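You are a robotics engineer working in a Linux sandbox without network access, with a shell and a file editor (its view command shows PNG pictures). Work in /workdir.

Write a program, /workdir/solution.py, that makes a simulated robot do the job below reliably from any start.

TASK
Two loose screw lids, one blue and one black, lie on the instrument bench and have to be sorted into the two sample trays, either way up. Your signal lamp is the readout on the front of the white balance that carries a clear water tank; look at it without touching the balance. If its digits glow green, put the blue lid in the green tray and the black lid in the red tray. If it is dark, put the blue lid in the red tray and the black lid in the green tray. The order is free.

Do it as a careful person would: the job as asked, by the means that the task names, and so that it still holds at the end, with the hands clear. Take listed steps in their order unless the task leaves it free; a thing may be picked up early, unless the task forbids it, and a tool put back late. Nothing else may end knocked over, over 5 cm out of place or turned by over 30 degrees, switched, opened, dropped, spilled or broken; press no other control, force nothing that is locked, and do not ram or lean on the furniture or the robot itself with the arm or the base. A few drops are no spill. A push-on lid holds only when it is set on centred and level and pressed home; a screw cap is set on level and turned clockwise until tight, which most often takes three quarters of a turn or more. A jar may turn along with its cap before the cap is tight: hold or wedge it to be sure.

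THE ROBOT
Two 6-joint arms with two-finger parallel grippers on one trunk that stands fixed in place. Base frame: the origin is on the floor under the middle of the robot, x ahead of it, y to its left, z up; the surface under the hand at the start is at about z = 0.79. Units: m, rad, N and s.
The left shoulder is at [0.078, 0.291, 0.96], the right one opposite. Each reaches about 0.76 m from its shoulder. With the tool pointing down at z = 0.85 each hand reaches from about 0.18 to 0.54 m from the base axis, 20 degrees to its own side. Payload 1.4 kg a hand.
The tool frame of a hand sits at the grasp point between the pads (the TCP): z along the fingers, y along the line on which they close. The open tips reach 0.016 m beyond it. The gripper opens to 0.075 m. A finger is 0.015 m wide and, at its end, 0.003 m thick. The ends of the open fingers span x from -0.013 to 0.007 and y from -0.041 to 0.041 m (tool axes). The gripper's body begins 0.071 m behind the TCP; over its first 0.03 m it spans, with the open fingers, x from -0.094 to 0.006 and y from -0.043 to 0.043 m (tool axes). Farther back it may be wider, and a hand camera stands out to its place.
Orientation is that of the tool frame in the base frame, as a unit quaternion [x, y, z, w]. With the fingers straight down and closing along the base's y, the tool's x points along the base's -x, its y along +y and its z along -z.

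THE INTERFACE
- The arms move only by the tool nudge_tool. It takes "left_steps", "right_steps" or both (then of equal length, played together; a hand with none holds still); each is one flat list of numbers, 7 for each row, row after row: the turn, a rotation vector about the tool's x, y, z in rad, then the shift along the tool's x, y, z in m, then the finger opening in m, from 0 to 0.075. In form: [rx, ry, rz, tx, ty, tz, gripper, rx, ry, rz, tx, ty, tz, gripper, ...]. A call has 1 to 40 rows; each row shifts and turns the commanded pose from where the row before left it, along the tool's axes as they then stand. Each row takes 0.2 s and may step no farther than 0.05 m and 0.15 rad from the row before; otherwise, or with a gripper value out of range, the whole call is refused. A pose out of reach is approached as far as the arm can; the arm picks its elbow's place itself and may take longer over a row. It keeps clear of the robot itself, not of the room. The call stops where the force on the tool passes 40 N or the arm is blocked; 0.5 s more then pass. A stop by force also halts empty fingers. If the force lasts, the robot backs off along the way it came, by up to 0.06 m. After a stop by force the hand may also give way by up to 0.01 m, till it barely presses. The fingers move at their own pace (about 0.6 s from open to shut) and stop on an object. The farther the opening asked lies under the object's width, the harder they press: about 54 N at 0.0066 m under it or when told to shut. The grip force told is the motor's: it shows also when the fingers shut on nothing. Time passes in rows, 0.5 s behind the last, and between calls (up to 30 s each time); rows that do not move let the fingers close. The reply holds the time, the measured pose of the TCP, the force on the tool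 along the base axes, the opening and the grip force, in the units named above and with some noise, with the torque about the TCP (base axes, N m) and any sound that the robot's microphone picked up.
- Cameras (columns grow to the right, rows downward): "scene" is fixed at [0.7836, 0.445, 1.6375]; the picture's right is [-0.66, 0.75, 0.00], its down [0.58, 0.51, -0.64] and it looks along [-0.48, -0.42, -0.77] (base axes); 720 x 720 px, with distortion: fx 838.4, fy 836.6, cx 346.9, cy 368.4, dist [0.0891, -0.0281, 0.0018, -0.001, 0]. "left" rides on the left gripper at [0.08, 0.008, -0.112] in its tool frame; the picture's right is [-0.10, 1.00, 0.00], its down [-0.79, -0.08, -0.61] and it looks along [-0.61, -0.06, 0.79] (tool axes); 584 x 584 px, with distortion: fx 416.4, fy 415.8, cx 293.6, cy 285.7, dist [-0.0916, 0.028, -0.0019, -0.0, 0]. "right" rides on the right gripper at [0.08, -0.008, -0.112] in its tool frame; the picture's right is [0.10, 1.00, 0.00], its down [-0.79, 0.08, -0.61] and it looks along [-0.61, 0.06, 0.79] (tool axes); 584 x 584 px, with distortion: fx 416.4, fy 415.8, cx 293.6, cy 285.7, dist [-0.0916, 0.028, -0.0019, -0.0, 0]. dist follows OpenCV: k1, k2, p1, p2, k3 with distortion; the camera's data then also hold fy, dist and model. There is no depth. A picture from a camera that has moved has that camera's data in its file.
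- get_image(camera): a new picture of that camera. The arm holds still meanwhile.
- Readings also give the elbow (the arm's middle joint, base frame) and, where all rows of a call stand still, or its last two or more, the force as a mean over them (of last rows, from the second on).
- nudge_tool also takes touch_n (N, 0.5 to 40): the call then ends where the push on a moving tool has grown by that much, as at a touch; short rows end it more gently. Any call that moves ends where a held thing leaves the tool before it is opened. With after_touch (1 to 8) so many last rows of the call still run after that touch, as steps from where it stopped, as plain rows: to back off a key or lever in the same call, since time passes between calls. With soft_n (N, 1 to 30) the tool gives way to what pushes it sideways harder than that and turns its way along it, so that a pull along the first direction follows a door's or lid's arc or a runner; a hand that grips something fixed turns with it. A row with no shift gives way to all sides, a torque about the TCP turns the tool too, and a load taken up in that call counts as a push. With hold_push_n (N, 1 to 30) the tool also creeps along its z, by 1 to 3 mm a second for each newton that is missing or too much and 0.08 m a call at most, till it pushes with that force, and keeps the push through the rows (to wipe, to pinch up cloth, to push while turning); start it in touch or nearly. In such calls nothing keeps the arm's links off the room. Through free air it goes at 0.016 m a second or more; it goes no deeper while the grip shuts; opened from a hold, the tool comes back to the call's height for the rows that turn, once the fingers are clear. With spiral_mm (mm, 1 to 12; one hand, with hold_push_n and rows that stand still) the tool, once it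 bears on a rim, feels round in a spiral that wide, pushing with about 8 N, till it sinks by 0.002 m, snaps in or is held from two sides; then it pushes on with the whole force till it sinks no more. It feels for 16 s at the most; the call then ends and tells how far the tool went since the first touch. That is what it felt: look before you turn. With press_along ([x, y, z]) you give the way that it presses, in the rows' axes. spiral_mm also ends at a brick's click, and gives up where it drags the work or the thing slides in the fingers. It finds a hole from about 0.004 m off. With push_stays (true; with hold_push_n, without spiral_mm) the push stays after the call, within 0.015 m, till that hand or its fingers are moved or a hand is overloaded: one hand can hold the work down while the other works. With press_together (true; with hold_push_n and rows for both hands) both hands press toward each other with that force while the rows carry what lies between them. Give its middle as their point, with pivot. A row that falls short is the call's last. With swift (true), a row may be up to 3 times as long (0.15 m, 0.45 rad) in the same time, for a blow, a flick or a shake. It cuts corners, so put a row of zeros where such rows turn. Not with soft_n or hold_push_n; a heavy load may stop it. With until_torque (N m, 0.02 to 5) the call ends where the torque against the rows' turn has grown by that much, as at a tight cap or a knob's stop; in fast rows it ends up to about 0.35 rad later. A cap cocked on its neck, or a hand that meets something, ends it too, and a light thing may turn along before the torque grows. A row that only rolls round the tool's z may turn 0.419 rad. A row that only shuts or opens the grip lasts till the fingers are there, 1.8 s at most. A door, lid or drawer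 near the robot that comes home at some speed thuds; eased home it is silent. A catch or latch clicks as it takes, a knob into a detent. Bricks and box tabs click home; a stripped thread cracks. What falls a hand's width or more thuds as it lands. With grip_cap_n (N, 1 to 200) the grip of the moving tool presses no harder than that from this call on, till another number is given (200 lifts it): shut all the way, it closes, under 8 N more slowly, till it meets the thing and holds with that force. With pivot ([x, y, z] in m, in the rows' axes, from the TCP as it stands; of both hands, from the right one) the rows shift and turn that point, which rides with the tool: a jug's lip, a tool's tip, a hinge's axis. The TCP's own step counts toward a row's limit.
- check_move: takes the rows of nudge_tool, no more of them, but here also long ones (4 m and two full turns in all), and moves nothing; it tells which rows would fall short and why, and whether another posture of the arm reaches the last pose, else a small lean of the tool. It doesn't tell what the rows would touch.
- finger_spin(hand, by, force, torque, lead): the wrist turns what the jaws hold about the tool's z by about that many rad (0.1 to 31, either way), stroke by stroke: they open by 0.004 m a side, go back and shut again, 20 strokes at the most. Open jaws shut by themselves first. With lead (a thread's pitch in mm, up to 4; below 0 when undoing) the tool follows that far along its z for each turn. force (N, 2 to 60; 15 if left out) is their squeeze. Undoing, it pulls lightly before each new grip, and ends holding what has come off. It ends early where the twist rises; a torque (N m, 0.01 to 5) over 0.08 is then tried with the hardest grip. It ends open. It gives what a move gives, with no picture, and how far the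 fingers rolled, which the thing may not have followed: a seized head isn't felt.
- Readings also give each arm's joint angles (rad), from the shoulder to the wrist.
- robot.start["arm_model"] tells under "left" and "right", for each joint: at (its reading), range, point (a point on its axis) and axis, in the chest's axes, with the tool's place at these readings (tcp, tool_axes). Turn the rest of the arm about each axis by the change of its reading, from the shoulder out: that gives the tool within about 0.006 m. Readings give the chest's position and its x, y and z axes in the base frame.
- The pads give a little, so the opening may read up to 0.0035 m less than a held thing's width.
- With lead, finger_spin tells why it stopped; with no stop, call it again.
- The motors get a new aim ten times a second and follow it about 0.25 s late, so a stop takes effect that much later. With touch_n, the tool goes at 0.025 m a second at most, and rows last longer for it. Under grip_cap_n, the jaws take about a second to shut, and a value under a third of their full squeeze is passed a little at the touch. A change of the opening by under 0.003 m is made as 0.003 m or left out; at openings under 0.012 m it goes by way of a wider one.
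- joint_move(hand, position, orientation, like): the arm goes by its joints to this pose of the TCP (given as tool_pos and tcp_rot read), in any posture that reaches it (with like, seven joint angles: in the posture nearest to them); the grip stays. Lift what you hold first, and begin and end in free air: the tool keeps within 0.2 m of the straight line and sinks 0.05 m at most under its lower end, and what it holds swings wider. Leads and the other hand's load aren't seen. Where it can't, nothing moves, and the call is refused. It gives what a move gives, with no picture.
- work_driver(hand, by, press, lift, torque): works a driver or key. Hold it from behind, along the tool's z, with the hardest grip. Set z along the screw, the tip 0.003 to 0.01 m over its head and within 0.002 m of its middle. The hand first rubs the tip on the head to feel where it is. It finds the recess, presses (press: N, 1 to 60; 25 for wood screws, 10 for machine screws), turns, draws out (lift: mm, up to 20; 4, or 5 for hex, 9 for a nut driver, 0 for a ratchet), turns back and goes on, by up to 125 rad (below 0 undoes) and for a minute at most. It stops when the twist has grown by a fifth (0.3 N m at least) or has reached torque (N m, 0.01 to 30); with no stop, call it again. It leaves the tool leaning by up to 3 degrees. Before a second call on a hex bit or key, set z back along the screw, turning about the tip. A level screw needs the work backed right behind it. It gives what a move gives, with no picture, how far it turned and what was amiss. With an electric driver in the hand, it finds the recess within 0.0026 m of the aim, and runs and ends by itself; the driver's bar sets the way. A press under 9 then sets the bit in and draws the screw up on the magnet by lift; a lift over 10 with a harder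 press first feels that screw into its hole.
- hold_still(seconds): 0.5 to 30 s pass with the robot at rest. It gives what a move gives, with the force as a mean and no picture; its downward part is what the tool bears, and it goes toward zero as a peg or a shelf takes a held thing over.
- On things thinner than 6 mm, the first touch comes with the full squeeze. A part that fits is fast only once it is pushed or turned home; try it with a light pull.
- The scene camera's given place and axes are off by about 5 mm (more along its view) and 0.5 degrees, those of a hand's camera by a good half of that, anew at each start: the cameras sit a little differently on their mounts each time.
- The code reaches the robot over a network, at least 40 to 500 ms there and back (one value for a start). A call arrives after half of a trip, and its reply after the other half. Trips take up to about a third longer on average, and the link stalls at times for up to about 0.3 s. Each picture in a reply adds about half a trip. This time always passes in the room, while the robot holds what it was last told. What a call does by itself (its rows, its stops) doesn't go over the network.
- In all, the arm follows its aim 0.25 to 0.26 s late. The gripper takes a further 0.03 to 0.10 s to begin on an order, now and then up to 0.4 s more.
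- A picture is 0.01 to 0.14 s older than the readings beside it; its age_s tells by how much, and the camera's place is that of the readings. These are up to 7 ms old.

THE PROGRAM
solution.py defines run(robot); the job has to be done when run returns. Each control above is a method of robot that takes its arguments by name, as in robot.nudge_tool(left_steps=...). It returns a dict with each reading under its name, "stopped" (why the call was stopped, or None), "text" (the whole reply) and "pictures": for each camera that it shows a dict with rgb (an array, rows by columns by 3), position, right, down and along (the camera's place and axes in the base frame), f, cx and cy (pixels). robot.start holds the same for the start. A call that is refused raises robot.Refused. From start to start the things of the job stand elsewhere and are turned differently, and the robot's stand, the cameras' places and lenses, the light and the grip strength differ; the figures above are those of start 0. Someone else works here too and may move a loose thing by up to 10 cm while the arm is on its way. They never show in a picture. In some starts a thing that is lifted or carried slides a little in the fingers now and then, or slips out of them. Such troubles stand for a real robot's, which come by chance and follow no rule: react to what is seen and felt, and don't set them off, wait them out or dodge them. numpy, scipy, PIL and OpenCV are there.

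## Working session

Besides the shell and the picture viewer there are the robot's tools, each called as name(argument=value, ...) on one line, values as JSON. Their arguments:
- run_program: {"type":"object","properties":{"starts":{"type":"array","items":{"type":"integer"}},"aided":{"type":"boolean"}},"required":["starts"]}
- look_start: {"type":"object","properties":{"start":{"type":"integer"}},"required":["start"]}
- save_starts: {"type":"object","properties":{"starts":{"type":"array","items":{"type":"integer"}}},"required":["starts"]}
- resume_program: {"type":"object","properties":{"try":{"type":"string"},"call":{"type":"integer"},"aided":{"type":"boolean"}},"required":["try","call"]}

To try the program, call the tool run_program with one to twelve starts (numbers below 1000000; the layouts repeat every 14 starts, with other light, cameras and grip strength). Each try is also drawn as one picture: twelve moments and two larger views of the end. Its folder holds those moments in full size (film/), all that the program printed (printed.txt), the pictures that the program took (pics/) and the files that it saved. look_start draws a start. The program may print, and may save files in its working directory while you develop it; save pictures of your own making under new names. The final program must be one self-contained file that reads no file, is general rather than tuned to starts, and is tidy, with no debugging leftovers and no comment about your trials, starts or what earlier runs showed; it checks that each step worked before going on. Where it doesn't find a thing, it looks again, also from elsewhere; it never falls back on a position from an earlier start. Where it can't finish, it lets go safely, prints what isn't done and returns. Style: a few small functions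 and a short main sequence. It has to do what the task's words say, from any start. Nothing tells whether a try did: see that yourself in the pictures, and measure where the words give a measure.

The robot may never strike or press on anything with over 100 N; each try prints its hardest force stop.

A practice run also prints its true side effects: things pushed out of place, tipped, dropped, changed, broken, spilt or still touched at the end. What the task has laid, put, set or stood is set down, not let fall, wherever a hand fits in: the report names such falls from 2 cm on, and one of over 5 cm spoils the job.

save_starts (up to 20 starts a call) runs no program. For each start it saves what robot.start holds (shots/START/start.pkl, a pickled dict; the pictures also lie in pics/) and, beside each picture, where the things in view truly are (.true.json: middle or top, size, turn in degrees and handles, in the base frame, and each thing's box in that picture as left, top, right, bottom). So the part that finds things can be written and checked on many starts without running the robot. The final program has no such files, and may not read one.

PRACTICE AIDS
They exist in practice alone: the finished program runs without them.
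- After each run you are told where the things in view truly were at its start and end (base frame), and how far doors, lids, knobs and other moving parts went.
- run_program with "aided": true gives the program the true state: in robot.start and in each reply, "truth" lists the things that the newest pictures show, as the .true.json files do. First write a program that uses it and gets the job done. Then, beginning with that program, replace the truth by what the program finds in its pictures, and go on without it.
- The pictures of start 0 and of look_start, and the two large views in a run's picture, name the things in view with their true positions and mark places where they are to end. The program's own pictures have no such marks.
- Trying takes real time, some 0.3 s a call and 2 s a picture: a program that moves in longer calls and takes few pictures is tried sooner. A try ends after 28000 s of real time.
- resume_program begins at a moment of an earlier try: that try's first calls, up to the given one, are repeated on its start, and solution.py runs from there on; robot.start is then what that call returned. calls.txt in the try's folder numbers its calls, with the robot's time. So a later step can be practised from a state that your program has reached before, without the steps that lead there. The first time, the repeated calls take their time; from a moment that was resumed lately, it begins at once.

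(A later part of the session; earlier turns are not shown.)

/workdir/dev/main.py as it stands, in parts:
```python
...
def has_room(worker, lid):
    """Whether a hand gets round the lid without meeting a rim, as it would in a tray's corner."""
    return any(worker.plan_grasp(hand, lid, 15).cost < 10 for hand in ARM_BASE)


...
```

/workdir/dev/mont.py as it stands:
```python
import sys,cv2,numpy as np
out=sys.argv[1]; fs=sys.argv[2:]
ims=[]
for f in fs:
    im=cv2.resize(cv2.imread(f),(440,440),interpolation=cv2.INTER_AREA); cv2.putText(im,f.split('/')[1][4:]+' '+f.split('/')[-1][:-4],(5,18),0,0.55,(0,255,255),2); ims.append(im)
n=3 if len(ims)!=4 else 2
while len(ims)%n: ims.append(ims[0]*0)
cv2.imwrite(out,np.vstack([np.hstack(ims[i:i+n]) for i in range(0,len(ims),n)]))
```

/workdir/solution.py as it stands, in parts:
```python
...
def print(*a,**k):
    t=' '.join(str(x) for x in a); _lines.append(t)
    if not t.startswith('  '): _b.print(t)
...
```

```bash
cd /workdir; sed -n '/TEST: dropped black/,$p' runs/021_start29/log.txt | sed -E 's/ +/ /g; s/; green tray.*//' | cut -c1-170 | head -64; echo; grep -E "plan (left|right) 1 " runs/021_start32/log.txt | sed -n '3,14p' | cut -c1-100
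```

```text
TEST: dropped black lid at [ 0.42 -0.04 0.91]
 #82 t=132.5 right rows=11 [0.5053, -0.102, 0.9162] lean 39 w 0.0 g 0.0 F [-0.9, -0.4, -0.5] 
Trying again: the black lid is not between the fingers
 #83 t=135.6 right rows=11 [0.2845, -0.3029, 1.0117] lean 24 w 0.0 g 0.1 F [1.3, 1.0, -0.7] 
 #84 t=136.6 right rows=1 [0.285, -0.3041, 1.0169] lean 25 w 0.0 g 0.0 F [-2.1, 0.2, -4.7] 
 note blue lid [0.472 0.129] err mm [-4 5 -4] tilt 180; black lid [ 0.424 -0.088] err mm [-4 3 0] tilt 180
 plan left 1 cost 0.11 [ 0.4239 -0.088 0.79 ] yaw 0 lean 25
 plan left 77 cost 2.21 [ 0.5482 -0.0732 0.794 ] yaw 15 lean 35
 plan left 1 cost 0.00 [ 0.4239 -0.088 0.79 ] yaw 0 lean 35
 plan right 77 cost 0.82 [ 0.5604 -0.066 0.794 ] yaw 0 lean 25
 plan right 1 cost 0.33 [ 0.4239 -0.088 0.79 ] yaw -15 lean 25
 plan right 1 cost 0.33 [ 0.4239 -0.088 0.79 ] yaw -15 lean 25
 #88 t=145.2 right rows=10 [0.4152, -0.0911, 0.8858] lean 25 w 0.0749 g 0.0 F [-5.0, -3.9, 0.1] 
 #89 t=146.1 right rows=1 [0.4197, -0.0896, 0.8773] lean 25 w 0.0749 g 0.0 F [-6.7, -4.9, -1.0] 
 look right black lid 13 [ 0.4312 -0.0773 0.7894 0. ] err mm [ 3 14 -1] tilt 180 rel [ 6. 11. -82.]
 plan right 1 cost 0.16 [ 0.4312 -0.0773 0.79 ] yaw -15 lean 25
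 #91 t=147.9 right rows=1 [0.4256, -0.0788, 0.8519] lean 25 w 0.0749 g 0.1 F [-6.6, -4.1, -0.5] 
 look right black lid 1 [ 0.4308 -0.0781 0.7889 0. ] err mm [ 3 13 -1] tilt 180 rel [ -1. -1. -57.]
 #93 t=150.4 right rows=5 [0.429, -0.0765, 0.823] lean 26 w 0.0749 g 0.1 F [0.5, -0.4, 1.9] 
 #94 t=151.6 right rows=2 [0.4244, -0.0797, 0.8157] lean 25 w 0.0749 g 0.1 F [0.5, 0.7, 1.7] 
 #95 t=152.8 right rows=2 [0.4255, -0.0795, 0.8134] lean 25 w 0.0749 g 0.1 F [0.3, 0.5, 4.0] 
 #96 t=154.0 right rows=2 [0.4253, -0.0793, 0.8129] lean 25 w 0.0749 g 0.1 F [-0.9, -1.8, 8.3] 
 #97 t=155.2 right rows=2 [0.4254, -0.0794, 0.8125] lean 25 w 0.0749 g 0.0 F [-1.6, -2.1, 11.7] 
 #98 t=156.2 right rows=1 [0.4255, -0.0796, 0.8139] lean 25 w 0.0749 g 0.1 F [-0.8, -0.9, 2.8] 
 lower -> 6.1 mm xy err [1. 0.]
 look right black lid 3 [ 0.4308 -0.0813 0.7897 0. ] err mm [ 3 10 0] tilt 180 rel [ -1. -3. -18.]
 pads black lid False [ 6.4 -2.9 -3. ]
 #100 t=157.9 right rows=1 [0.4164, -0.0859, 0.8207] lean 23 w 0.0749 g 0.0 F [4.8, 3.2, -2.2] 
 #101 t=158.9 right rows=1 [0.4205, -0.0832, 0.8388] lean 25 w 0.0749 g 0.0 F [0.2, 0.8, -1.4] 
 #102 t=160.3 right rows=3 [0.4194, -0.084, 0.8298] lean 26 w 0.0749 g 0.0 F [-0.3, -1.1, 2.2] 
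 #103 t=161.5 right rows=2 [0.4186, -0.085, 0.8219] lean 25 w 0.0749 g 0.1 F [-3.4, -1.7, 0.1] 
 #104 t=162.8 right rows=2 [0.4213, -0.0831, 0.8186] lean 25 w 0.0749 g 0.0 F [-2.1, -0.8, 2.2] 
 #105 t=164.0 right rows=2 [0.4199, -0.0847, 0.814] lean 25 w 0.0749 g 0.0 F [-0.3, -0.2, 3.0] 
 #106 t=165.2 right rows=2 [0.4196, -0.0843, 0.813] lean 25 w 0.0749 g 0.1 F [-0.7, 0.2, 8.1] 
 #107 t=166.1 right rows=1 [0.4197, -0.0845, 0.8141] lean 25 w 0.0749 g 0.1 F [0.8, 2.0, 2.1] 
 lower -> 2.5 mm xy err [ 0. -0.]
 look right black lid 5 [ 0.4305 -0.0822 0.7907 0. ] err mm [3 9 1] tilt 180 rel [ 5. 1. -17.]
 pads black lid True [-0.7 -0.3 0.3]
 #109 t=170.0 right rows=3 [0.4191, -0.0836, 0.8128] lean 25 w 0.0408 g 21.5 F [-2.0, -1.2, 0.6] 
 #110 t=171.8 right rows=5 [0.4155, -0.0865, 0.873] lean 23 w 0.0408 g 21.5 F [0.2, 0.5, -2.8] 
 plan right 1 cost 2.44 [ 0.5168 -0.0967 0.83 ] yaw -60 lean 35
 #111 t=174.8 right rows=8 [0.4688, -0.0879, 0.9083] lean 31 w 0.0044 g 0.2 F [1.0, 1.7, 0.2] stopped in row 5 (right hand): the held thing left the tool; the commanded p
Trying again: the black lid is not between the fingers
 #112 t=177.8 right rows=11 [0.2843, -0.3031, 1.0128] lean 24 w 0.0 g 28.9 F [0.1, -0.3, -2.9] 
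 note blue lid [0.472 0.128] err mm [-4 4 -4] tilt 180; black lid [ 0.441 -0.052] err mm [-3 3 0] tilt 180
 plan left 1 cost 0.40 [ 0.4412 -0.052 0.79 ] yaw 0 lean 20
 plan left 77 cost 2.17 [ 0.5482 -0.073 0.794 ] yaw 15 lean 35
 plan left 1 cost 0.44 [ 0.4412 -0.052 0.79 ] yaw 30 lean 35
 plan right 77 cost 0.81 [ 0.5605 -0.0659 0.794 ] yaw 0 lean 25
 plan right 1 cost 0.44 [ 0.4412 -0.052 0.79 ] yaw -30 lean 25
 plan right 1 cost 0.44 [ 0.4412 -0.052 0.79 ] yaw -30 lean 25
 #116 t=186.4 right rows=11 [0.4354, -0.0506, 0.8877] lean 26 w 0.0749 g 0.1 F [-5.7, -6.0, -0.8] 
 #117 t=187.4 right rows=1 [0.4351, -0.052, 0.8774] lean 25 w 0.0749 g 0.1 F [-2.9, -1.7, -0.2] 
 look right black lid 11 [ 0.4474 -0.0427 0.7884 0. ] err mm [ 3 12 -2] tilt 180 rel [ 6. 9. -83.]
 plan right 1 cost 0.04 [ 0.4474 -0.0427 0.79 ] yaw 0 lean 25
 #119 t=190.0 right rows=5 [0.4412, -0.0459, 0.8519] lean 25 w 0.0749 g 0.0 F [-3.9, -2.9, -1.5] 
 look right black lid 1 [ 0.4462 -0.0422 0.7895 0. ] err mm [ 2 13 -1] tilt 180 rel [ -0. 0. -56.]
 #121 t=192.5 right rows=5 [0.4431, -0.0451, 0.8209] lean 25 w 0.0749 g 0.0 F [-0.6, 0.2, 2.0] 
 #122 t=193.7 right rows=2 [0.4402, -0.0451, 0.8149] lean 25 w 0.0749 g 0.1 F [-2.9, -1.7, 1.9] 
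 #123 t=194.9 right rows=2 [0.441, -0.0457, 0.8134] lean 25 w 0.0749 g 0.0 F [-3.7, -2.2, 3.6] 
 #124 t=196.1 right rows=2 [0.441, -0.0455, 0.813] lean 25 w 0.0749 g 0.1 F [-2.1, -1.3, 6.4] 
 #125 t=197.0 right rows=1 [0.4408, -0.0454, 0.8136] lean 25 w 0.0749 g 0.0 F [-2.6, -1.2, 4.1] 
 lower -> 6.1 mm xy err [-0. 0.]
 look right black lid 3 [ 0.4454 -0.0448 0.7913 0. ] err mm [ 1 10 1] tilt 180 rel [ -0. -3. -16.]

  plan left 1 cost 0.26 [ 0.349  -0.1695  0.79  ] yaw 0 lean 25
  plan left 1 cost 0.28 [ 0.3515 -0.1696  0.79  ] yaw 0 lean 25
  plan left 1 cost 3.73 [0.2891 0.2515 0.83  ] yaw -45 lean 30
  plan left 1 cost 9.69 [0.2906 0.2607 0.79  ] yaw 30 lean 0
  plan left 1 cost 9.55 [0.2906 0.2607 0.79  ] yaw 30 lean 0
  plan right 1 cost 13.42 [0.2906 0.2607 0.79  ] yaw 0 lean 40
  plan left 1 cost 9.55 [0.2906 0.2607 0.79  ] yaw 30 lean 0
  plan left 1 cost 14.24 [0.304  0.2587 0.79  ] yaw 0 lean 0
  plan left 1 cost 14.16 [0.3054 0.2482 0.79  ] yaw -30 lean 5
  plan left 1 cost 14.16 [0.2967 0.2331 0.79  ] yaw -30 lean 15
  plan left 1 cost 14.04 [0.2953 0.2357 0.79  ] yaw 15 lean 0
  plan left 1 cost 14.37 [0.3046 0.2445 0.79  ] yaw -30 lean 0
```

```bash
cd /workdir; sed -i 's/worker.plan_grasp(hand, lid, 15).cost < 10/worker.plan_grasp(hand, lid, 15).cost < 8/' dev/main.py; cp dev/main.py solution.py; python - <<'E'
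import ast,collections,re
src=open('/workdir/solution.py').read(); t=ast.parse(src)
uses=collections.Counter(re.findall(r'[A-Za-z_]\w*',src))
defs=[n.name for n in ast.walk(t) if isinstance(n,(ast.FunctionDef,ast.ClassDef))]
for n in t.body:
    if isinstance(n,ast.Assign): defs+=[x.id for tg in n.targets for x in ast.walk(tg) if isinstance(x,ast.Name)]
    if isinstance(n,(ast.Import,ast.ImportFrom)): defs+=[a.asname or a.name for a in n.names]
print('unused:',[d for d in defs if uses[d]<2]); print('lines',src.count('\n'))
print(re.findall(r'.*(?:open\(|truth|pickle|TEST|debug).*',src))
E
python -c "import solution"
```

```text
unused: ['run']
lines 788
[]
```

run_program(starts=[100,101,102,103,104,105,106])

```text
start 100: the program ran to its end; ended at 109 s after 79 calls; force stops 0; side effects: none; picture: runs/022_start100/film.png
truly, at the start (base frame, m): cap middle [0.4, -0.12, 0.803], turned -90.0 degrees; tray pass top [0.63, -0.035, 0.794], turned 100.0 degrees; lid middle [0.39, 0.01, 0.798], turned -90.0 degrees; tray hold top [0.363, 0.219, 0.794], turned 18.0 degrees; sample tray middle [0.363, 0.219, 0.807], turned 18.0 degrees; density balance enter button middle [0.536, -0.368, 0.839], slid to -0.0 (shut 0.0, open 0.003); density balance zero button middle [0.536, -0.338, 0.839], slid to -0.0 (shut 0.0, open 0.003); density balance power button middle [0.536, -0.312, 0.839], slid to -0.0 (shut 0.0, open 0.003); cleaner bottle middle [0.568, 0.335, 0.874], turned 146.0 degrees; hard rubber durometer lever middle [0.586, 0.43, 1.097], turned to 0.5 degrees (shut 0.0, open 70.0); sixth instrument bench drawer middle [0.421, -0.315, 0.619], slid to 0.0 (shut 0.0, open 0.36); hard rubber durometer power button middle [0.55,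 0.432, 0.837], slid to -0.0 (shut 0.0, open 0.003); fifth instrument bench drawer middle [0.421, 0.095, 0.619], slid to 0.0 (shut 0.0, open 0.36); water tank middle [0.66, -0.29, 0.897], turned -90.0 degrees; hard rubber durometer head middle [0.565, 0.49, 1.13], slid to 0.0003 (shut 0.0, open 0.036); sample tray middle [0.63, -0.035, 0.807], turned 100.0 degrees
truly, at the end (base frame, m): cap middle [0.638, -0.037, 0.807], turned -97.0 degrees; tray pass top [0.63, -0.035, 0.794], turned 100.0 degrees; lid middle [0.361, 0.211, 0.802], turned -81.0 degrees; tray hold top [0.363, 0.219, 0.794], turned 18.0 degrees; sample tray middle [0.363, 0.219, 0.807], turned 18.0 degrees; density balance power button middle [0.536, -0.312, 0.839], slid to -0.0 (shut 0.0, open 0.003); density balance zero button middle [0.536, -0.338, 0.839], slid to -0.0 (shut 0.0, open 0.003); density balance enter button middle [0.536, -0.368, 0.839], slid to -0.0 (shut 0.0, open 0.003); cleaner bottle middle [0.568, 0.335, 0.874], turned 146.0 degrees; hard rubber durometer lever middle [0.586, 0.43, 1.097], turned to 0.5 degrees (shut 0.0, open 70.0); hard rubber durometer power button middle [0.55, 0.432, 0.837], slid to -0.0 (shut 0.0, open 0.003); hard rubber durometer head middle [0.565, 0.49, 1.13], slid to 0.0003 (shut 0.0, open 0.036); water tank middle [0.66, -0.29, 0.897], turned -90.0 degrees; hard rubber durometer middle [0.6, 0.49, 0.955], turned -90.0 degrees; density balance middle [0.645, -0.29, 0.893], turned -90.0 degrees; sixth instrument bench drawer middle [0.421, -0.315, 0.619], slid to 0.0 (shut 0.0, open 0.36)
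truly, parts that move: density balance enter button slides from 0 (shut) to 3 (open) mm: -0 at the start, -0 to -0 on the way, -0 at the end; density balance zero button slides from 0 (shut) to 3 (open) mm: -0 at the start, -0 to -0 on the way, -0 at the end; density balance power button slides from 0 (shut) to 3 (open) mm: -0 at the start, -0 to -0 on the way, -0 at the end; hard rubber durometer lever turns from 0 (shut) to 70 (open) degrees: 0.5 at the start, 0.5 to 0.5 on the way, 0.5 at the end; sixth instrument bench drawer slides from 0 (shut) to 360 (open) mm: 0 at the start, 0 to 0 on the way, 0 at the end; hard rubber durometer power button slides from 0 (shut) to 3 (open) mm: -0 at the start, -0 to -0 on the way, -0 at the end; fifth instrument bench drawer slides from 0 (shut) to 360 (open) mm: 0 at the start, 0 to 0 on the way, 0 at the end; hard rubber durometer head slides from 0 (shut) to 36 (open) mm: 0.3 at the start, 0.3 to 0.3 on the way, 0.3 at the end
The readout glows.
The blue lid is in the green tray.
The black lid is in the red tray.

start 101: the program ran to its end; ended at 106 s after 73 calls; force stops 0; side effects: none; picture: runs/022_start101/film.png
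truly, at the start (base frame, m): cap middle [0.35, -0.07, 0.803], turned -90.0 degrees; tray pass top [0.602, -0.004, 0.794], turned 10.0 degrees; lid middle [0.34, 0.06, 0.798], turned -90.0 degrees; tray hold top [0.446, 0.196, 0.794], turned -145.0 degrees; sample tray middle [0.446, 0.196, 0.807], turned -145.0 degrees; cleaner bottle middle [0.48, 0.389, 0.874], turned -73.0 degrees; density balance power button middle [0.486, -0.262, 0.839], slid to -0.0 (shut 0.0, open 0.003); density balance zero button middle [0.486, -0.288, 0.839], slid to -0.0 (shut 0.0, open 0.003); hard rubber durometer power button middle [0.5, 0.482, 0.837], slid to -0.0 (shut 0.0, open 0.003); density balance enter button middle [0.486, -0.318, 0.839], slid to -0.0 (shut 0.0, open 0.003); gauge block middle [0.63, 0.29, 0.795], turned -90.0 degrees; fifth instrument bench drawer middle [0.371, 0.145, 0.619], slid to 0.0 (shut 0.0, open 0.36); sample tray middle [0.602, -0.004, 0.807], turned 10.0 degrees; water tank middle [0.61, -0.24, 0.897], turned -90.0 degrees; hard rubber durometer head middle [0.515, 0.54, 1.13], slid to 0.0003 (shut 0.0, open 0.036); density balance middle [0.595, -0.24, 0.893], turned -90.0 degrees
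truly, at the end (base frame, m): cap middle [0.598, -0.007, 0.807], turned -84.0 degrees; tray pass top [0.605, -0.003, 0.794], turned 9.0 degrees; lid middle [0.455, 0.208, 0.802], turned -63.0 degrees; tray hold top [0.448, 0.203, 0.794], turned -145.0 degrees; cleaner bottle middle [0.48, 0.389, 0.874], turned -73.0 degrees; density balance enter button middle [0.486, -0.318, 0.839], slid to -0.0 (shut 0.0, open 0.003); density balance zero button middle [0.486, -0.288, 0.839], slid to -0.0 (shut 0.0, open 0.003); density balance power button middle [0.486, -0.262, 0.839], slid to -0.0 (shut 0.0, open 0.003); sample tray middle [0.448, 0.203, 0.807], turned -145.0 degrees; hard rubber durometer lever middle [0.536, 0.48, 1.097], turned to 0.5 degrees (shut 0.0, open 70.0); hard rubber durometer power button middle [0.5, 0.482, 0.837], slid to -0.0 (shut 0.0, open 0.003); hard rubber durometer head middle [0.515, 0.54, 1.13], slid to 0.0003 (shut 0.0, open 0.036); water tank middle [0.61, -0.24, 0.897], turned -90.0 degrees; density balance middle [0.595, -0.24, 0.893], turned -90.0 degrees; hard rubber durometer middle [0.55, 0.54, 0.955], turned -90.0 degrees; sixth instrument bench drawer middle [0.371, -0.265, 0.619], slid to 0.0 (shut 0.0, open 0.36)
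truly, parts that move: density balance power button slides from 0 (shut) to 3 (open) mm: -0 at the start, -0 to -0 on the way, -0 at the end; density balance zero button slides from 0 (shut) to 3 (open) mm: -0 at the start, -0 to -0 on the way, -0 at the end; hard rubber durometer power button slides from 0 (shut) to 3 (open) mm: -0 at the start, -0 to -0 on the way, -0 at the end; density balance enter button slides from 0 (shut) to 3 (open) mm: -0 at the start, -0 to -0 on the way, -0 at the end; fifth instrument bench drawer slides from 0 (shut) to 360 (open) mm: 0 at the start, 0 to 0 on the way, 0 at the end; hard rubber durometer head slides from 0 (shut) to 36 (open) mm: 0.3 at the start, 0.3 to 0.3 on the way, 0.3 at the end; sixth instrument bench drawer slides from 0 (shut) to 360 (open) mm: 0 at the start, 0 to 0 on the way, 0 at the end; hard rubber durometer lever turns from 0 (shut) to 70 (open) degrees: 0.5 at the start, 0.5 to 0.5 on the way, 0.5 at the end
The readout glows.
The blue lid is in the green tray.
The black lid is in the red tray.

start 102: the program ran to its end; ended at 115 s after 74 calls; force stops 0; side effects: none; picture: runs/022_start102/film.png
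truly, at the start (base frame, m): cap middle [0.35, -0.17, 0.803], turned -90.0 degrees; tray pass top [0.643, -0.047, 0.794], turned -57.0 degrees; lid middle [0.34, -0.04, 0.798], turned -90.0 degrees; tray hold top [0.356, 0.234, 0.794], turned 19.0 degrees; sample tray middle [0.356, 0.234, 0.807], turned 19.0 degrees; density balance power button middle [0.486, -0.362, 0.839], slid to -0.0 (shut 0.0, open 0.003); density balance zero button middle [0.486, -0.388, 0.839], slid to -0.0 (shut 0.0, open 0.003); density balance enter button middle [0.486, -0.418, 0.839], slid to -0.0 (shut 0.0, open 0.003); hard rubber durometer power button middle [0.5, 0.382, 0.837], slid to -0.0 (shut 0.0, open 0.003); hard rubber durometer lever middle [0.536, 0.38, 1.097], turned to 0.5 degrees (shut 0.0, open 70.0); water tank middle [0.61, -0.34, 0.897], turned -90.0 degrees; gauge block middle [0.63, 0.19, 0.795], turned -90.0 degrees; cleaner bottle middle [0.628, 0.3, 0.874], turned 9.0 degrees; density balance middle [0.595, -0.34, 0.893], turned -90.0 degrees; sample tray middle [0.643, -0.047, 0.807], turned -57.0 degrees; hard rubber durometer head middle [0.515, 0.44, 1.13], slid to 0.0003 (shut 0.0, open 0.036)
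truly, at the end (base frame, m): cap middle [0.658, -0.045, 0.807], turned -86.0 degrees; tray pass top [0.644, -0.047, 0.794], turned -57.0 degrees; lid middle [0.36, 0.246, 0.802], turned -65.0 degrees; tray hold top [0.356, 0.233, 0.794], turned 19.0 degrees; sample tray middle [0.356, 0.233, 0.807], turned 19.0 degrees; hard rubber durometer lever middle [0.536, 0.38, 1.097], turned to 0.5 degrees (shut 0.0, open 70.0); density balance power button middle [0.486, -0.362, 0.839], slid to -0.0 (shut 0.0, open 0.003); density balance zero button middle [0.486, -0.388, 0.839], slid to -0.0 (shut 0.0, open 0.003); hard rubber durometer head middle [0.515, 0.44, 1.13], slid to 0.0003 (shut 0.0, open 0.036); hard rubber durometer power button middle [0.5, 0.382, 0.837], slid to -0.0 (shut 0.0, open 0.003); density balance enter button middle [0.486, -0.418, 0.839], slid to -0.0 (shut 0.0, open 0.003); hard rubber durometer middle [0.55, 0.44, 0.955], turned -90.0 degrees; water tank middle [0.61, -0.34, 0.897], turned -90.0 degrees; cleaner bottle middle [0.628, 0.3, 0.874], turned 9.0 degrees; density balance middle [0.595, -0.34, 0.893], turned -90.0 degrees; gauge block middle [0.63, 0.19, 0.795], turned -90.0 degrees
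truly, parts that move: density balance power button slides from 0 (shut) to 3 (open) mm: -0 at the start, -0 to -0 on the way, -0 at the end; density balance zero button slides from 0 (shut) to 3 (open) mm: -0 at the start, -0 to -0 on the way, -0 at the end; density balance enter button slides from 0 (shut) to 3 (open) mm: -0 at the start, -0 to -0 on the way, -0 at the end; hard rubber durometer power button slides from 0 (shut) to 3 (open) mm: -0 at the start, -0 to -0 on the way, -0 at the end; hard rubber durometer lever turns from 0 (shut) to 70 (open) degrees: 0.5 at the start, 0.5 to 0.5 on the way, 0.5 at the end; hard rubber durometer head slides from 0 (shut) to 36 (open) mm: 0.3 at the start, 0.3 to 0.3 on the way, 0.3 at the end; fifth instrument bench drawer slides from 0 (shut) to 360 (open) mm: 0 at the start, 0 to 0 on the way, 0 at the end; hard rubber durometer zero button slides from 0 (shut) to 3 (open) mm: -0 at the start, -0 to -0 on the way, -0 at the end
The readout glows.
The blue lid is in the green tray.
The black lid is in the red tray.

start 103: the program ran to its end; ended at 102 s after 76 calls; force stops 0; side effects: none; picture: runs/022_start103/film.png
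truly, at the start (base frame, m): cap middle [0.45, -0.12, 0.803], turned -90.0 degrees; tray pass top [0.623, -0.067, 0.794], turned -67.0 degrees; lid middle [0.44, 0.01, 0.798], turned -90.0 degrees; tray hold top [0.59, 0.162, 0.794], turned 173.0 degrees; cleaner bottle middle [0.528, 0.312, 0.874], turned -172.0 degrees; sample tray middle [0.59, 0.162, 0.807], turned 173.0 degrees; density balance enter button middle [0.586, -0.368, 0.839], slid to -0.0 (shut 0.0, open 0.003); density balance zero button middle [0.586, -0.338, 0.839], slid to -0.0 (shut 0.0, open 0.003); density balance power button middle [0.586, -0.312, 0.839], slid to -0.0 (shut 0.0, open 0.003); fifth instrument bench drawer middle [0.471, 0.095, 0.619], slid to 0.0 (shut 0.0, open 0.36); sample tray middle [0.623, -0.067, 0.807], turned -67.0 degrees; hard rubber durometer power button middle [0.6, 0.432, 0.837], slid to -0.0 (shut 0.0, open 0.003)
truly, at the end (base frame, m): cap middle [0.629, -0.067, 0.807], turned -92.0 degrees; tray pass top [0.624, -0.067, 0.794], turned -67.0 degrees; lid middle [0.588, 0.166, 0.802], turned -51.0 degrees; tray hold top [0.59, 0.162, 0.794], turned 173.0 degrees; cleaner bottle middle [0.528, 0.312, 0.874], turned -172.0 degrees; density balance power button middle [0.586, -0.312, 0.839], slid to -0.0 (shut 0.0, open 0.003); density balance zero button middle [0.586, -0.338, 0.839], slid to -0.0 (shut 0.0, open 0.003); density balance enter button middle [0.586, -0.368, 0.839], slid to -0.0 (shut 0.0, open 0.003); hard rubber durometer lever middle [0.636, 0.43, 1.097], turned to 0.5 degrees (shut 0.0, open 70.0); hard rubber durometer head middle [0.615, 0.49, 1.13], slid to 0.0003 (shut 0.0, open 0.036); sample tray middle [0.59, 0.162, 0.807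], turned 173.0 degrees; sixth instrument bench drawer middle [0.471, -0.315, 0.619], slid to 0.0 (shut 0.0, open 0.36); hard rubber durometer middle [0.65, 0.49, 0.955], turned -90.0 degrees; water tank middle [0.71, -0.29, 0.897], turned -90.0 degrees
truly, parts that move: density balance enter button slides from 0 (shut) to 3 (open) mm: -0 at the start, -0 to -0 on the way, -0 at the end; density balance zero button slides from 0 (shut) to 3 (open) mm: -0 at the start, -0 to -0 on the way, -0 at the end; density balance power button slides from 0 (shut) to 3 (open) mm: -0 at the start, -0 to -0 on the way, -0 at the end; fifth instrument bench drawer slides from 0 (shut) to 360 (open) mm: 0 at the start, 0 to 0 on the way, 0 at the end; hard rubber durometer power button slides from 0 (shut) to 3 (open) mm: -0 at the start, -0 to -0 on the way, -0 at the end; sixth instrument bench drawer slides from 0 (shut) to 360 (open) mm: 0 at the start, 0 to 0 on the way, 0 at the end; hard rubber durometer lever turns from 0 (shut) to 70 (open) degrees: 0.5 at the start, 0.5 to 0.5 on the way, 0.5 at the end; hard rubber durometer head slides from 0 (shut) to 36 (open) mm: 0.3 at the start, 0.3 to 0.3 on the way, 0.3 at the end
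The readout glows.
The blue lid is in the green tray.
The black lid is in the red tray.

start 104: the program ran to its end; ended at 122 s after 80 calls; force stops 0; side effects: none; picture: runs/022_start104/film.png
truly, at the start (base frame, m): cap middle [0.45, -0.07, 0.803], turned -90.0 degrees; tray pass top [0.663, -0.012, 0.794], turned 128.0 degrees; lid middle [0.44, 0.06, 0.798], turned -90.0 degrees; tray hold top [0.467, 0.277, 0.794], turned -116.0 degrees; sample tray middle [0.467, 0.277, 0.807], turned -116.0 degrees; cleaner bottle middle [0.655, 0.358, 0.874], turned -88.0 degrees; density balance enter button middle [0.586, -0.318, 0.839], slid to -0.0 (shut 0.0, open 0.003); density balance zero button middle [0.586, -0.288, 0.839], slid to -0.0 (shut 0.0, open 0.003); fifth instrument bench drawer middle [0.471, 0.145, 0.619], slid to 0.0 (shut 0.0, open 0.36); density balance power button middle [0.586, -0.262, 0.839], slid to -0.0 (shut 0.0, open 0.003); hard rubber durometer power button middle [0.6, 0.482, 0.837], slid to -0.0 (shut 0.0, open 0.003); hard rubber durometer lever middle [0.636, 0.48, 1.097], turned to 0.5 degrees (shut 0.0, open 70.0)
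truly, at the end (base frame, m): cap middle [0.655, -0.006, 0.807], turned -96.0 degrees; tray pass top [0.664, -0.012, 0.794], turned 128.0 degrees; lid middle [0.469, 0.285, 0.802], turned -60.0 degrees; tray hold top [0.467, 0.277, 0.794], turned -116.0 degrees; sample tray middle [0.467, 0.277, 0.807], turned -116.0 degrees; density balance enter button middle [0.586, -0.318, 0.839], slid to -0.0 (shut 0.0, open 0.003); density balance zero button middle [0.586, -0.288, 0.839], slid to -0.0 (shut 0.0, open 0.003); density balance power button middle [0.586, -0.262, 0.839], slid to -0.0 (shut 0.0, open 0.003); hard rubber durometer lever middle [0.636, 0.48, 1.097], turned to 0.5 degrees (shut 0.0, open 70.0); hard rubber durometer power button middle [0.6, 0.482, 0.837], slid to -0.0 (shut 0.0, open 0.003); cleaner bottle middle [0.655, 0.358, 0.874], turned -88.0 degrees; hard rubber durometer head middle [0.615, 0.54, 1.13], slid to 0.0003 (shut 0.0, open 0.036); sixth instrument bench drawer middle [0.471, -0.265, 0.619], slid to 0.0 (shut 0.0, open 0.36)
truly, parts that move: density balance enter button slides from 0 (shut) to 3 (open) mm: -0 at the start, -0 to -0 on the way, -0 at the end; density balance zero button slides from 0 (shut) to 3 (open) mm: -0 at the start, -0 to -0 on the way, -0 at the end; fifth instrument bench drawer slides from 0 (shut) to 360 (open) mm: 0 at the start, 0 to 0 on the way, 0 at the end; density balance power button slides from 0 (shut) to 3 (open) mm: -0 at the start, -0 to -0 on the way, -0 at the end; hard rubber durometer power button slides from 0 (shut) to 3 (open) mm: -0 at the start, -0 to -0 on the way, -0 at the end; hard rubber durometer lever turns from 0 (shut) to 70 (open) degrees: 0.5 at the start, 0.5 to 0.5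 on the way, 0.5 at the end; hard rubber durometer head slides from 0 (shut) to 36 (open) mm: 0.3 at the start, 0.3 to 0.3 on the way, 0.3 at the end; sixth instrument bench drawer slides from 0 (shut) to 360 (open) mm: 0 at the start, 0 to 0 on the way, 0 at the end
The readout glows.
The blue lid is in the green tray.
The black lid is in the red tray.

start 105: the program ran to its end; ended at 132 s after 87 calls; force stops 0; side effects: none; picture: runs/022_start105/film.png
truly, at the start (base frame, m): cap middle [0.4, -0.12, 0.803], turned -90.0 degrees; tray pass top [0.608, -0.078, 0.794], turned -16.0 degrees; lid middle [0.39, 0.01, 0.798], turned -90.0 degrees; tray hold top [0.5, 0.156, 0.794], turned -116.0 degrees; sample tray middle [0.5, 0.156, 0.807], turned -116.0 degrees; density balance power button middle [0.536, -0.312, 0.839], slid to -0.0 (shut 0.0, open 0.003); density balance zero button middle [0.536, -0.338, 0.839], slid to -0.0 (shut 0.0, open 0.003); sample tray middle [0.608, -0.078, 0.807], turned -16.0 degrees; density balance enter button middle [0.536, -0.368, 0.839], slid to -0.0 (shut 0.0, open 0.003); fifth instrument bench drawer middle [0.421, 0.095, 0.619], slid to 0.0 (shut 0.0, open 0.36); water tank middle [0.66, -0.29, 0.897], turned -90.0 degrees; cleaner bottle middle [0.61, 0.352, 0.874], turned -8.0 degrees; density balance middle [0.645, -0.29, 0.893], turned -90.0 degrees; hard rubber durometer power button middle [0.55, 0.432, 0.837], slid to -0.0 (shut 0.0, open 0.003); sixth instrument bench drawer middle [0.421, -0.315, 0.619], slid to 0.0 (shut 0.0, open 0.36); gauge block middle [0.68, 0.24, 0.795], turned -90.0 degrees
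truly, at the end (base frame, m): cap middle [0.605, -0.063, 0.807], turned -94.0 degrees; tray pass top [0.608, -0.077, 0.794], turned -16.0 degrees; lid middle [0.52, 0.156, 0.802], turned -66.0 degrees; tray hold top [0.502, 0.163, 0.794], turned -116.0 degrees; density balance power button middle [0.536, -0.312, 0.839], slid to -0.0 (shut 0.0, open 0.003); density balance zero button middle [0.536, -0.338, 0.839], slid to -0.0 (shut 0.0, open 0.003); density balance enter button middle [0.536, -0.368, 0.839], slid to -0.0 (shut 0.0, open 0.003); sample tray middle [0.502, 0.163, 0.807], turned -116.0 degrees; hard rubber durometer lever middle [0.586, 0.43, 1.097], turned to 0.5 degrees (shut 0.0, open 70.0); hard rubber durometer power button middle [0.55, 0.432, 0.837], slid to -0.0 (shut 0.0, open 0.003); hard rubber durometer head middle [0.565, 0.49, 1.13], slid to 0.0003 (shut 0.0, open 0.036); cleaner bottle middle [0.61, 0.352, 0.874], turned -8.0 degrees; water tank middle [0.66, -0.29, 0.897], turned -90.0 degrees; hard rubber durometer middle [0.6, 0.49, 0.955], turned -90.0 degrees; hard rubber durometer zero button middle [0.55, 0.548, 0.838], slid to -0.0 (shut 0.0, open 0.003); sixth instrument bench drawer middle [0.421, -0.315, 0.619], slid to 0.0 (shut 0.0, open 0.36)
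truly, parts that move: density balance power button slides from 0 (shut) to 3 (open) mm: -0 at the start, -0 to -0 on the way, -0 at the end; density balance zero button slides from 0 (shut) to 3 (open) mm: -0 at the start, -0 to -0 on the way, -0 at the end; density balance enter button slides from 0 (shut) to 3 (open) mm: -0 at the start, -0 to -0 on the way, -0 at the end; fifth instrument bench drawer slides from 0 (shut) to 360 (open) mm: 0 at the start, 0 to 0 on the way, 0 at the end; hard rubber durometer power button slides from 0 (shut) to 3 (open) mm: -0 at the start, -0 to -0 on the way, -0 at the end; sixth instrument bench drawer slides from 0 (shut) to 360 (open) mm: 0 at the start, 0 to 0 on the way, 0 at the end; hard rubber durometer head slides from 0 (shut) to 36 (open) mm: 0.3 at the start, 0.3 to 0.3 on the way, 0.3 at the end; hard rubber durometer zero button slides from 0 (shut) to 3 (open) mm: -0 at the start, -0 to -0 on the way, -0 at the end
The readout glows.
The blue lid is in the green tray.
The black lid is in the red tray.

start 106: the program ran to its end; ended at 440 s after 272 calls; force stops 0; side effects: none; picture: runs/022_start106/film.png
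truly, at the start (base frame, m): cap middle [0.4, -0.12, 0.803], turned -90.0 degrees; tray pass top [0.663, -0.03, 0.794], turned 156.0 degrees; lid middle [0.39, 0.01, 0.798], turned -90.0 degrees; tray hold top [0.41, 0.182, 0.794], turned 94.0 degrees; sample tray middle [0.41, 0.182, 0.807], turned 94.0 degrees; cleaner bottle middle [0.577, 0.236, 0.874], turned 46.0 degrees; density balance power button middle [0.536, -0.312, 0.839], slid to -0.0 (shut 0.0, open 0.003); density balance zero button middle [0.536, -0.338, 0.839], slid to -0.0 (shut 0.0, open 0.003); density balance enter button middle [0.536, -0.368, 0.839], slid to -0.0 (shut 0.0, open 0.003); fifth instrument bench drawer middle [0.421, 0.095, 0.619], slid to 0.0 (shut 0.0, open 0.36); water tank middle [0.66, -0.29, 0.897], turned -90.0 degrees; sample tray middle [0.663, -0.03, 0.807], turned 156.0 degrees; density balance middle [0.645, -0.29, 0.893], turned -90.0 degrees; sixth instrument bench drawer middle [0.421, -0.315, 0.619], slid to 0.0 (shut 0.0, open 0.36); hard rubber durometer lever middle [0.586, 0.43, 1.097], turned to 0.5 degrees (shut 0.0, open 70.0); gauge block middle [0.68, 0.24, 0.795], turned -90.0 degrees
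truly, at the end (base frame, m): cap middle [0.661, -0.009, 0.807], turned -78.0 degrees; tray pass top [0.666, -0.029, 0.794], turned 156.0 degrees; lid middle [0.39, 0.01, 0.798], turned -90.0 degrees; tray hold top [0.41, 0.182, 0.794], turned 94.0 degrees; sample tray middle [0.41, 0.182, 0.807], turned 94.0 degrees; density balance power button middle [0.536, -0.312, 0.839], slid to -0.0 (shut 0.0, open 0.003); density balance zero button middle [0.536, -0.338, 0.839], slid to -0.0 (shut 0.0, open 0.003); density balance enter button middle [0.536, -0.368, 0.839], slid to -0.0 (shut 0.0, open 0.003); hard rubber durometer lever middle [0.586, 0.43, 1.097], turned to 0.5 degrees (shut 0.0, open 70.0); cleaner bottle middle [0.577, 0.236, 0.874], turned 46.0 degrees; hard rubber durometer power button middle [0.55, 0.432, 0.837], slid to -0.0 (shut 0.0, open 0.003); hard rubber durometer head middle [0.565, 0.49, 1.13], slid to 0.0003 (shut 0.0, open 0.036); water tank middle [0.66, -0.29, 0.897], turned -90.0 degrees; hard rubber durometer middle [0.6, 0.49, 0.955], turned -90.0 degrees; sixth instrument bench drawer middle [0.421, -0.315, 0.619], slid to 0.0 (shut 0.0, open 0.36); density balance middle [0.645, -0.29, 0.893], turned -90.0 degrees
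truly, parts that move: density balance power button slides from 0 (shut) to 3 (open) mm: -0 at the start, -0 to -0 on the way, -0 at the end; density balance zero button slides from 0 (shut) to 3 (open) mm: -0 at the start, -0 to -0 on the way, -0 at the end; density balance enter button slides from 0 (shut) to 3 (open) mm: -0 at the start, -0 to -0 on the way, -0 at the end; fifth instrument bench drawer slides from 0 (shut) to 360 (open) mm: 0 at the start, 0 to 0 on the way, 0 at the end; sixth instrument bench drawer slides from 0 (shut) to 360 (open) mm: 0 at the start, 0 to 0 on the way, 0 at the end; hard rubber durometer lever turns from 0 (shut) to 70 (open) degrees: 0.5 at the start, 0.5 to 0.5 on the way, 0.5 at the end; hard rubber durometer head slides from 0 (shut) to 36 (open) mm: 0.3 at the start, 0.3 to 0.3 on the way, 0.3 at the end; hard rubber durometer power button slides from 0 (shut) to 3 (open) mm: -0 at the start, -0 to -0 on the way, -0 at the end
The readout glows.
Trying again: the black lid is not where it was seen
Trying again: the black lid is not where it was seen
Trying again: the black lid is not where it was seen
Trying again: could not find the black lid
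Trying again: the black lid is not where it was seen
Trying again: the black lid is not where it was seen
Trying again: the black lid is not where it was seen
Trying again: could not find the black lid
Trying again: the black lid is not where it was seen
Trying again: the black lid is not where it was seen
Trying again: the black lid is not where it was seen
The blue lid is in the green tray.
Not done: the black lid is not in the red tray.
```

View /workdir/runs/022_start106/film.png

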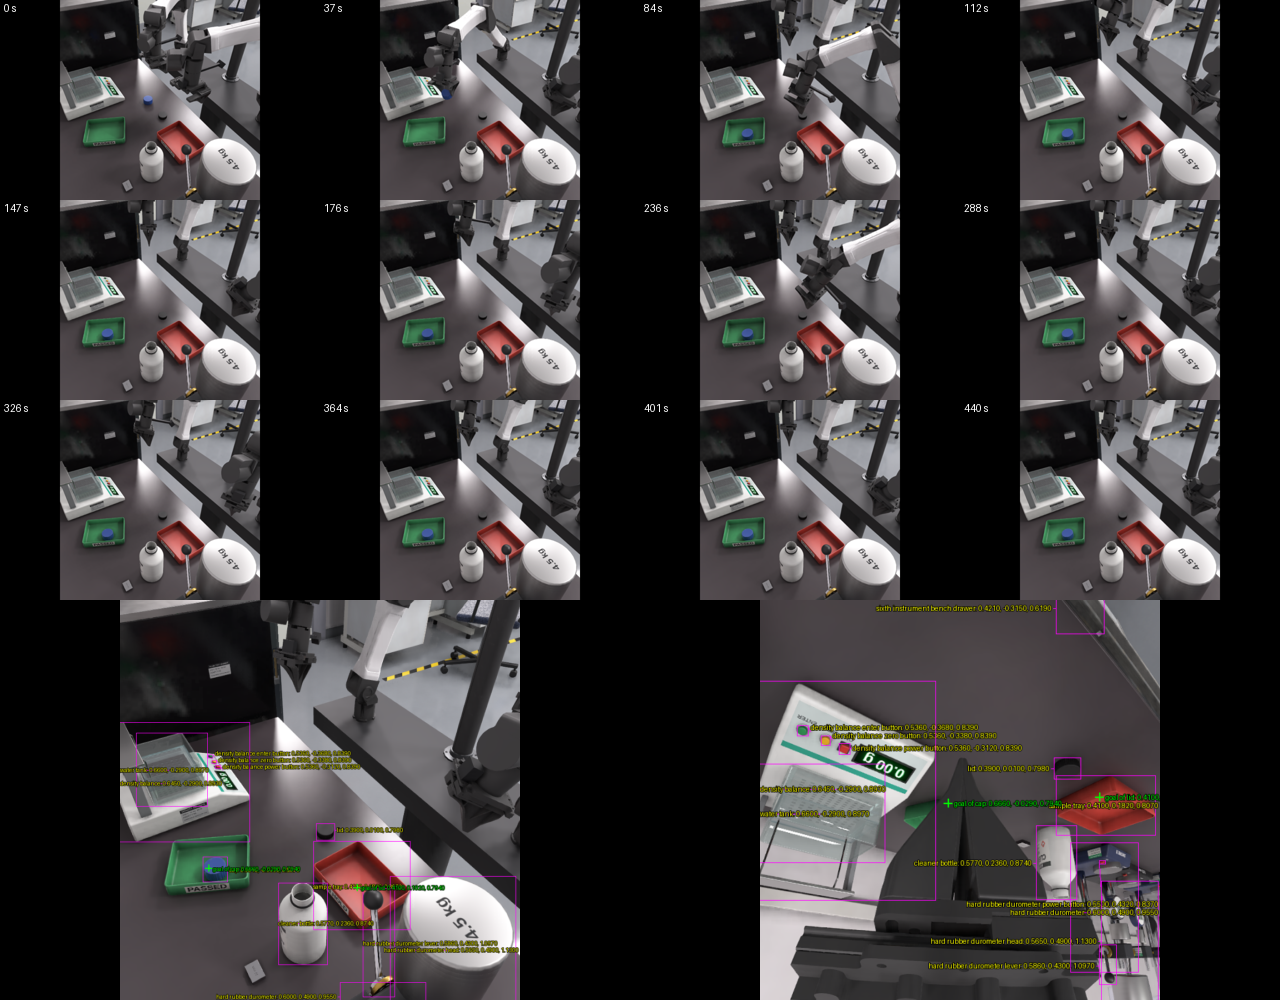

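```bash
cd /workdir; ls runs/022_start106/pics | grep png | tr '\n' ' ' | cut -c1-1300; echo; cat dev/why.py; echo ----; cat dev/comp.py | head -40; ls runs/022_start106/pics | head -8
```

```text
000_left.png 000_right.png 000_scene.png 003_scene.png 004_right.png 005_left.png 006_scene.png 007_right.png 008_left.png 012_right.png 015_right.png 024_right.png 030_right.png 042_right.png 046_scene.png 047_right.png 048_left.png 051_left.png 054_left.png 056_left.png 060_scene.png 061_right.png 062_left.png 066_left.png 069_left.png 072_left.png 075_scene.png 076_right.png 077_left.png 081_scene.png 082_right.png 083_left.png 087_scene.png 088_right.png 089_left.png 093_scene.png 094_right.png 095_left.png 099_left.png 101_left.png 103_left.png 106_left.png 109_scene.png 110_right.png 111_left.png 115_scene.png 116_right.png 117_left.png 121_scene.png 122_right.png 123_left.png 127_scene.png 128_right.png 129_left.png 133_scene.png 134_right.png 135_left.png 140_left.png 143_left.png 147_scene.png 148_right.png 149_left.png 152_left.png 156_left.png 158_left.png 160_scene.png 161_right.png 162_left.png 165_scene.png 166_right.png 167_left.png 170_left.png 172_left.png 175_left.png 177_scene.png 178_right.png 179_left.png 182_scene.png 183_right.png 184_left.png 187_scene.png 188_right.png 189_left.png 192_scene.png 193_right.png 194_left.png 197_left.png 199_left.png 202_left.png 205_left.png 207_scene.png 208_right.png 209_left.png 212_scene.png 213_right.png 214_left.png 2

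import sys,json,cv2,numpy as np; sys.path.insert(0,'/workdir/dev')
import main as M
d=sys.argv[1]; name=sys.argv[2]; tiles=[]
for n in sys.argv[3:]:
    j=json.load(open(f'{d}/pics/{n}.json')); j['rgb']=np.ascontiguousarray(cv2.imread(f'{d}/pics/{n}.png')[:,:,::-1]); cam=n.split('_')[1]
    v=M.View({'pictures':{cam:j}},cam); im=np.ascontiguousarray((np.clip((np.exp(v.log_rgb)-8)/255,0,1)**0.7*255).astype(np.uint8)[:,:,::-1])
    for s,p in M.sightings(v,name):
        print(n,round(s,2),np.round(p,3)); e,nn,z=M.silhouette(v,name,p[None]); q=(np.c_[e[0].real,e[0].imag,z[0]]-v.eye)@v.matrix.T
        for a in q[:,:2]/q[:,2:]: cv2.circle(im,tuple(int(x) for x in a),1,(0,255,255),-1)
    tiles.append(cv2.resize(im,(500,500),interpolation=cv2.INTER_AREA))
cv2.imwrite('dev/m1.png',np.hstack(tiles))
----
import sys,json,cv2,numpy as np; sys.path.insert(0,'/workdir/dev')
import main as M
np.set_printoptions(suppress=True,precision=2,linewidth=220)
d=sys.argv[1]; t=np.array([float(x) for x in sys.argv[2].split(',')]); tiles=[]
for n in sys.argv[3:]:
    j=json.load(open(f'{d}/pics/{n}.json')); j['rgb']=np.ascontiguousarray(cv2.imread(f'{d}/pics/{n}.png')[:,:,::-1]); cam=n.split('_')[1]
    v=M.View({'pictures':{cam:j}},cam)
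    places=M.grid(np.arange(t[0]-.08,t[0]+.08,.004),np.arange(t[1]-.08,t[1]+.08,.004),[M.BENCH_Z],[0])
    S=M.outline_scores(v,'black lid',places,.00315); p=places[S.argmax()]
    e,nn,z=M.silhouette(v,'black lid',p[None]); top=p[2]+.016
    print(n,round(S.max(),2),p[:2]); print('  contrast',M.edge_contrast(v,'black lid',e,nn,z,.00315)[0][::2]); sh=v.sample('shade',e-.008*nn,top)[0]
    print('  top',np.round(np.exp(sh[::2])-8),'std',sh.std(),'colour',v.sample('colour',e-.008*nn,top).mean(),'out',np.exp(np.median(v.sample('shade',e+.004*nn,z))))
    im=(np.clip((np.exp(v.log_rgb)-8)/255,0,1)**0.6*255).astype(np.uint8)[:,:,::-1]
    q=(np.c_[e[0].real,e[0].imag,z[0]]-v.eye)@v.matrix.T; q=q[:,:2]/q[:,2:]; c=q.mean(0); s=220/(2.2*np.ptp(q,axis=0).max())
    T=cv2.warpAffine(np.ascontiguousarray(im),np.array([[s,0,110-s*c[0]],[0,s,110-s*c[1]]]),(220,220))
    for a in (q-c)*s+110: cv2.circle(T,tuple(int(x) for x in a),1,(0,255,255),-1)
    tiles.append(T)
cv2.imwrite('dev/m1.png',np.hstack(tiles))
000_left.json
000_left.png
000_right.json
000_right.png
000_scene.json
000_scene.png
003_scene.json
003_scene.png
```

```bash
cd /workdir; python dev/comp.py runs/022_start106 0.39,0.01 046_scene 047_right 048_left 051_left 054_left 056_left 066_left; P=runs/022_start106/pics; python dev/mont.py dev/m.png $P/048_left.png $P/051_left.png $P/054_left.png $P/056_left.png; python - <<'E'
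import cv2,numpy as np
a=cv2.imread('dev/m.png'); b=cv2.imread('dev/m1.png'); b=cv2.resize(b,(a.shape[1],int(b.shape[0]*a.shape[1]/b.shape[1])),interpolation=cv2.INTER_AREA); cv2.imwrite('dev/m.png',np.vstack([a,b]))
E
```

```text
046_scene 0.68 [0.38 0.01]
  contrast [ 1.    1.    1.    1.    1.    1.    1.    0.21 -0.08  0.42  0.17  0.32  0.26  0.03  0.06  1.  ]
  top [85. 80. 86. 87. 84. 88. 86. 86. 86. 85. 82. 84. 84. 88. 87. 85.] std 0.018640332 colour 0.0 out 94.906044
047_right 0.97 [0.4  0.03]
  contrast [1.   0.81 0.78 0.78 1.   1.   1.   1.   1.   1.   1.   1.   1.   1.   1.   1.  ]
  top [67. 69. 67. 68. 68. 68. 66. 67. 66. 66. 67. 66. 66. 65. 66. 67.] std 0.0113401385 colour 0.0 out 87.87195
048_left 0.0 [0.36 0.08]
  contrast [ 0.14  0.39 -0.01  0.15  0.08 -0.05  0.09  0.08  0.09  0.18  0.25  0.4   0.66  0.27  0.3   0.18]
  top [71. 70. 68. 79. 89. 70. 74. 72. 71. 67. 55. 23. 14. 19. 52. 66.] std 0.43265298 colour 0.91590345 out 78.53786
051_left 0.01 [0.32 0.05]
  contrast [0.   0.   0.   0.   0.   0.   0.   0.   0.   0.   0.   0.   0.12 0.1  0.18 0.14]
  top [nan nan nan nan nan nan nan nan nan nan nan nan nan nan nan nan] std nan colour nan out nan
054_left 0.01 [0.35 0.09]
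  contrast [ 0.03  1.    0.    0.    0.    0.    0.    0.    0.    0.    0.   -0.02  0.01  0.05 -0.    0.02]
  top [114. 113.  nan  nan  nan  nan  nan  nan  nan  nan 120. 120. 118. 119. 118. 115.] std nan colour nan out nan
056_left 0.01 [0.43 0.09]
  contrast [-0.04  0.29  0.    0.    0.    0.    0.    0.    0.    0.08 -0.06 -0.02  0.03  0.07  0.09  0.06]
  top [ 76. 115.  nan  nan  nan  nan  nan  83.  77.  77.  77.  77.  78.  78.  77.  77.] std nan colour nan out nan
066_left 0.01 [0.38 0.09]
  contrast [0.18 1.   0.   0.   0.   0.   0.   0.   0.   0.   0.11 0.12 0.08 0.12 0.07 0.12]
  top [94. 83. nan nan nan nan nan nan nan nan 94. 96. 98. 98. 96. 94.] std nan colour nan out nan
```

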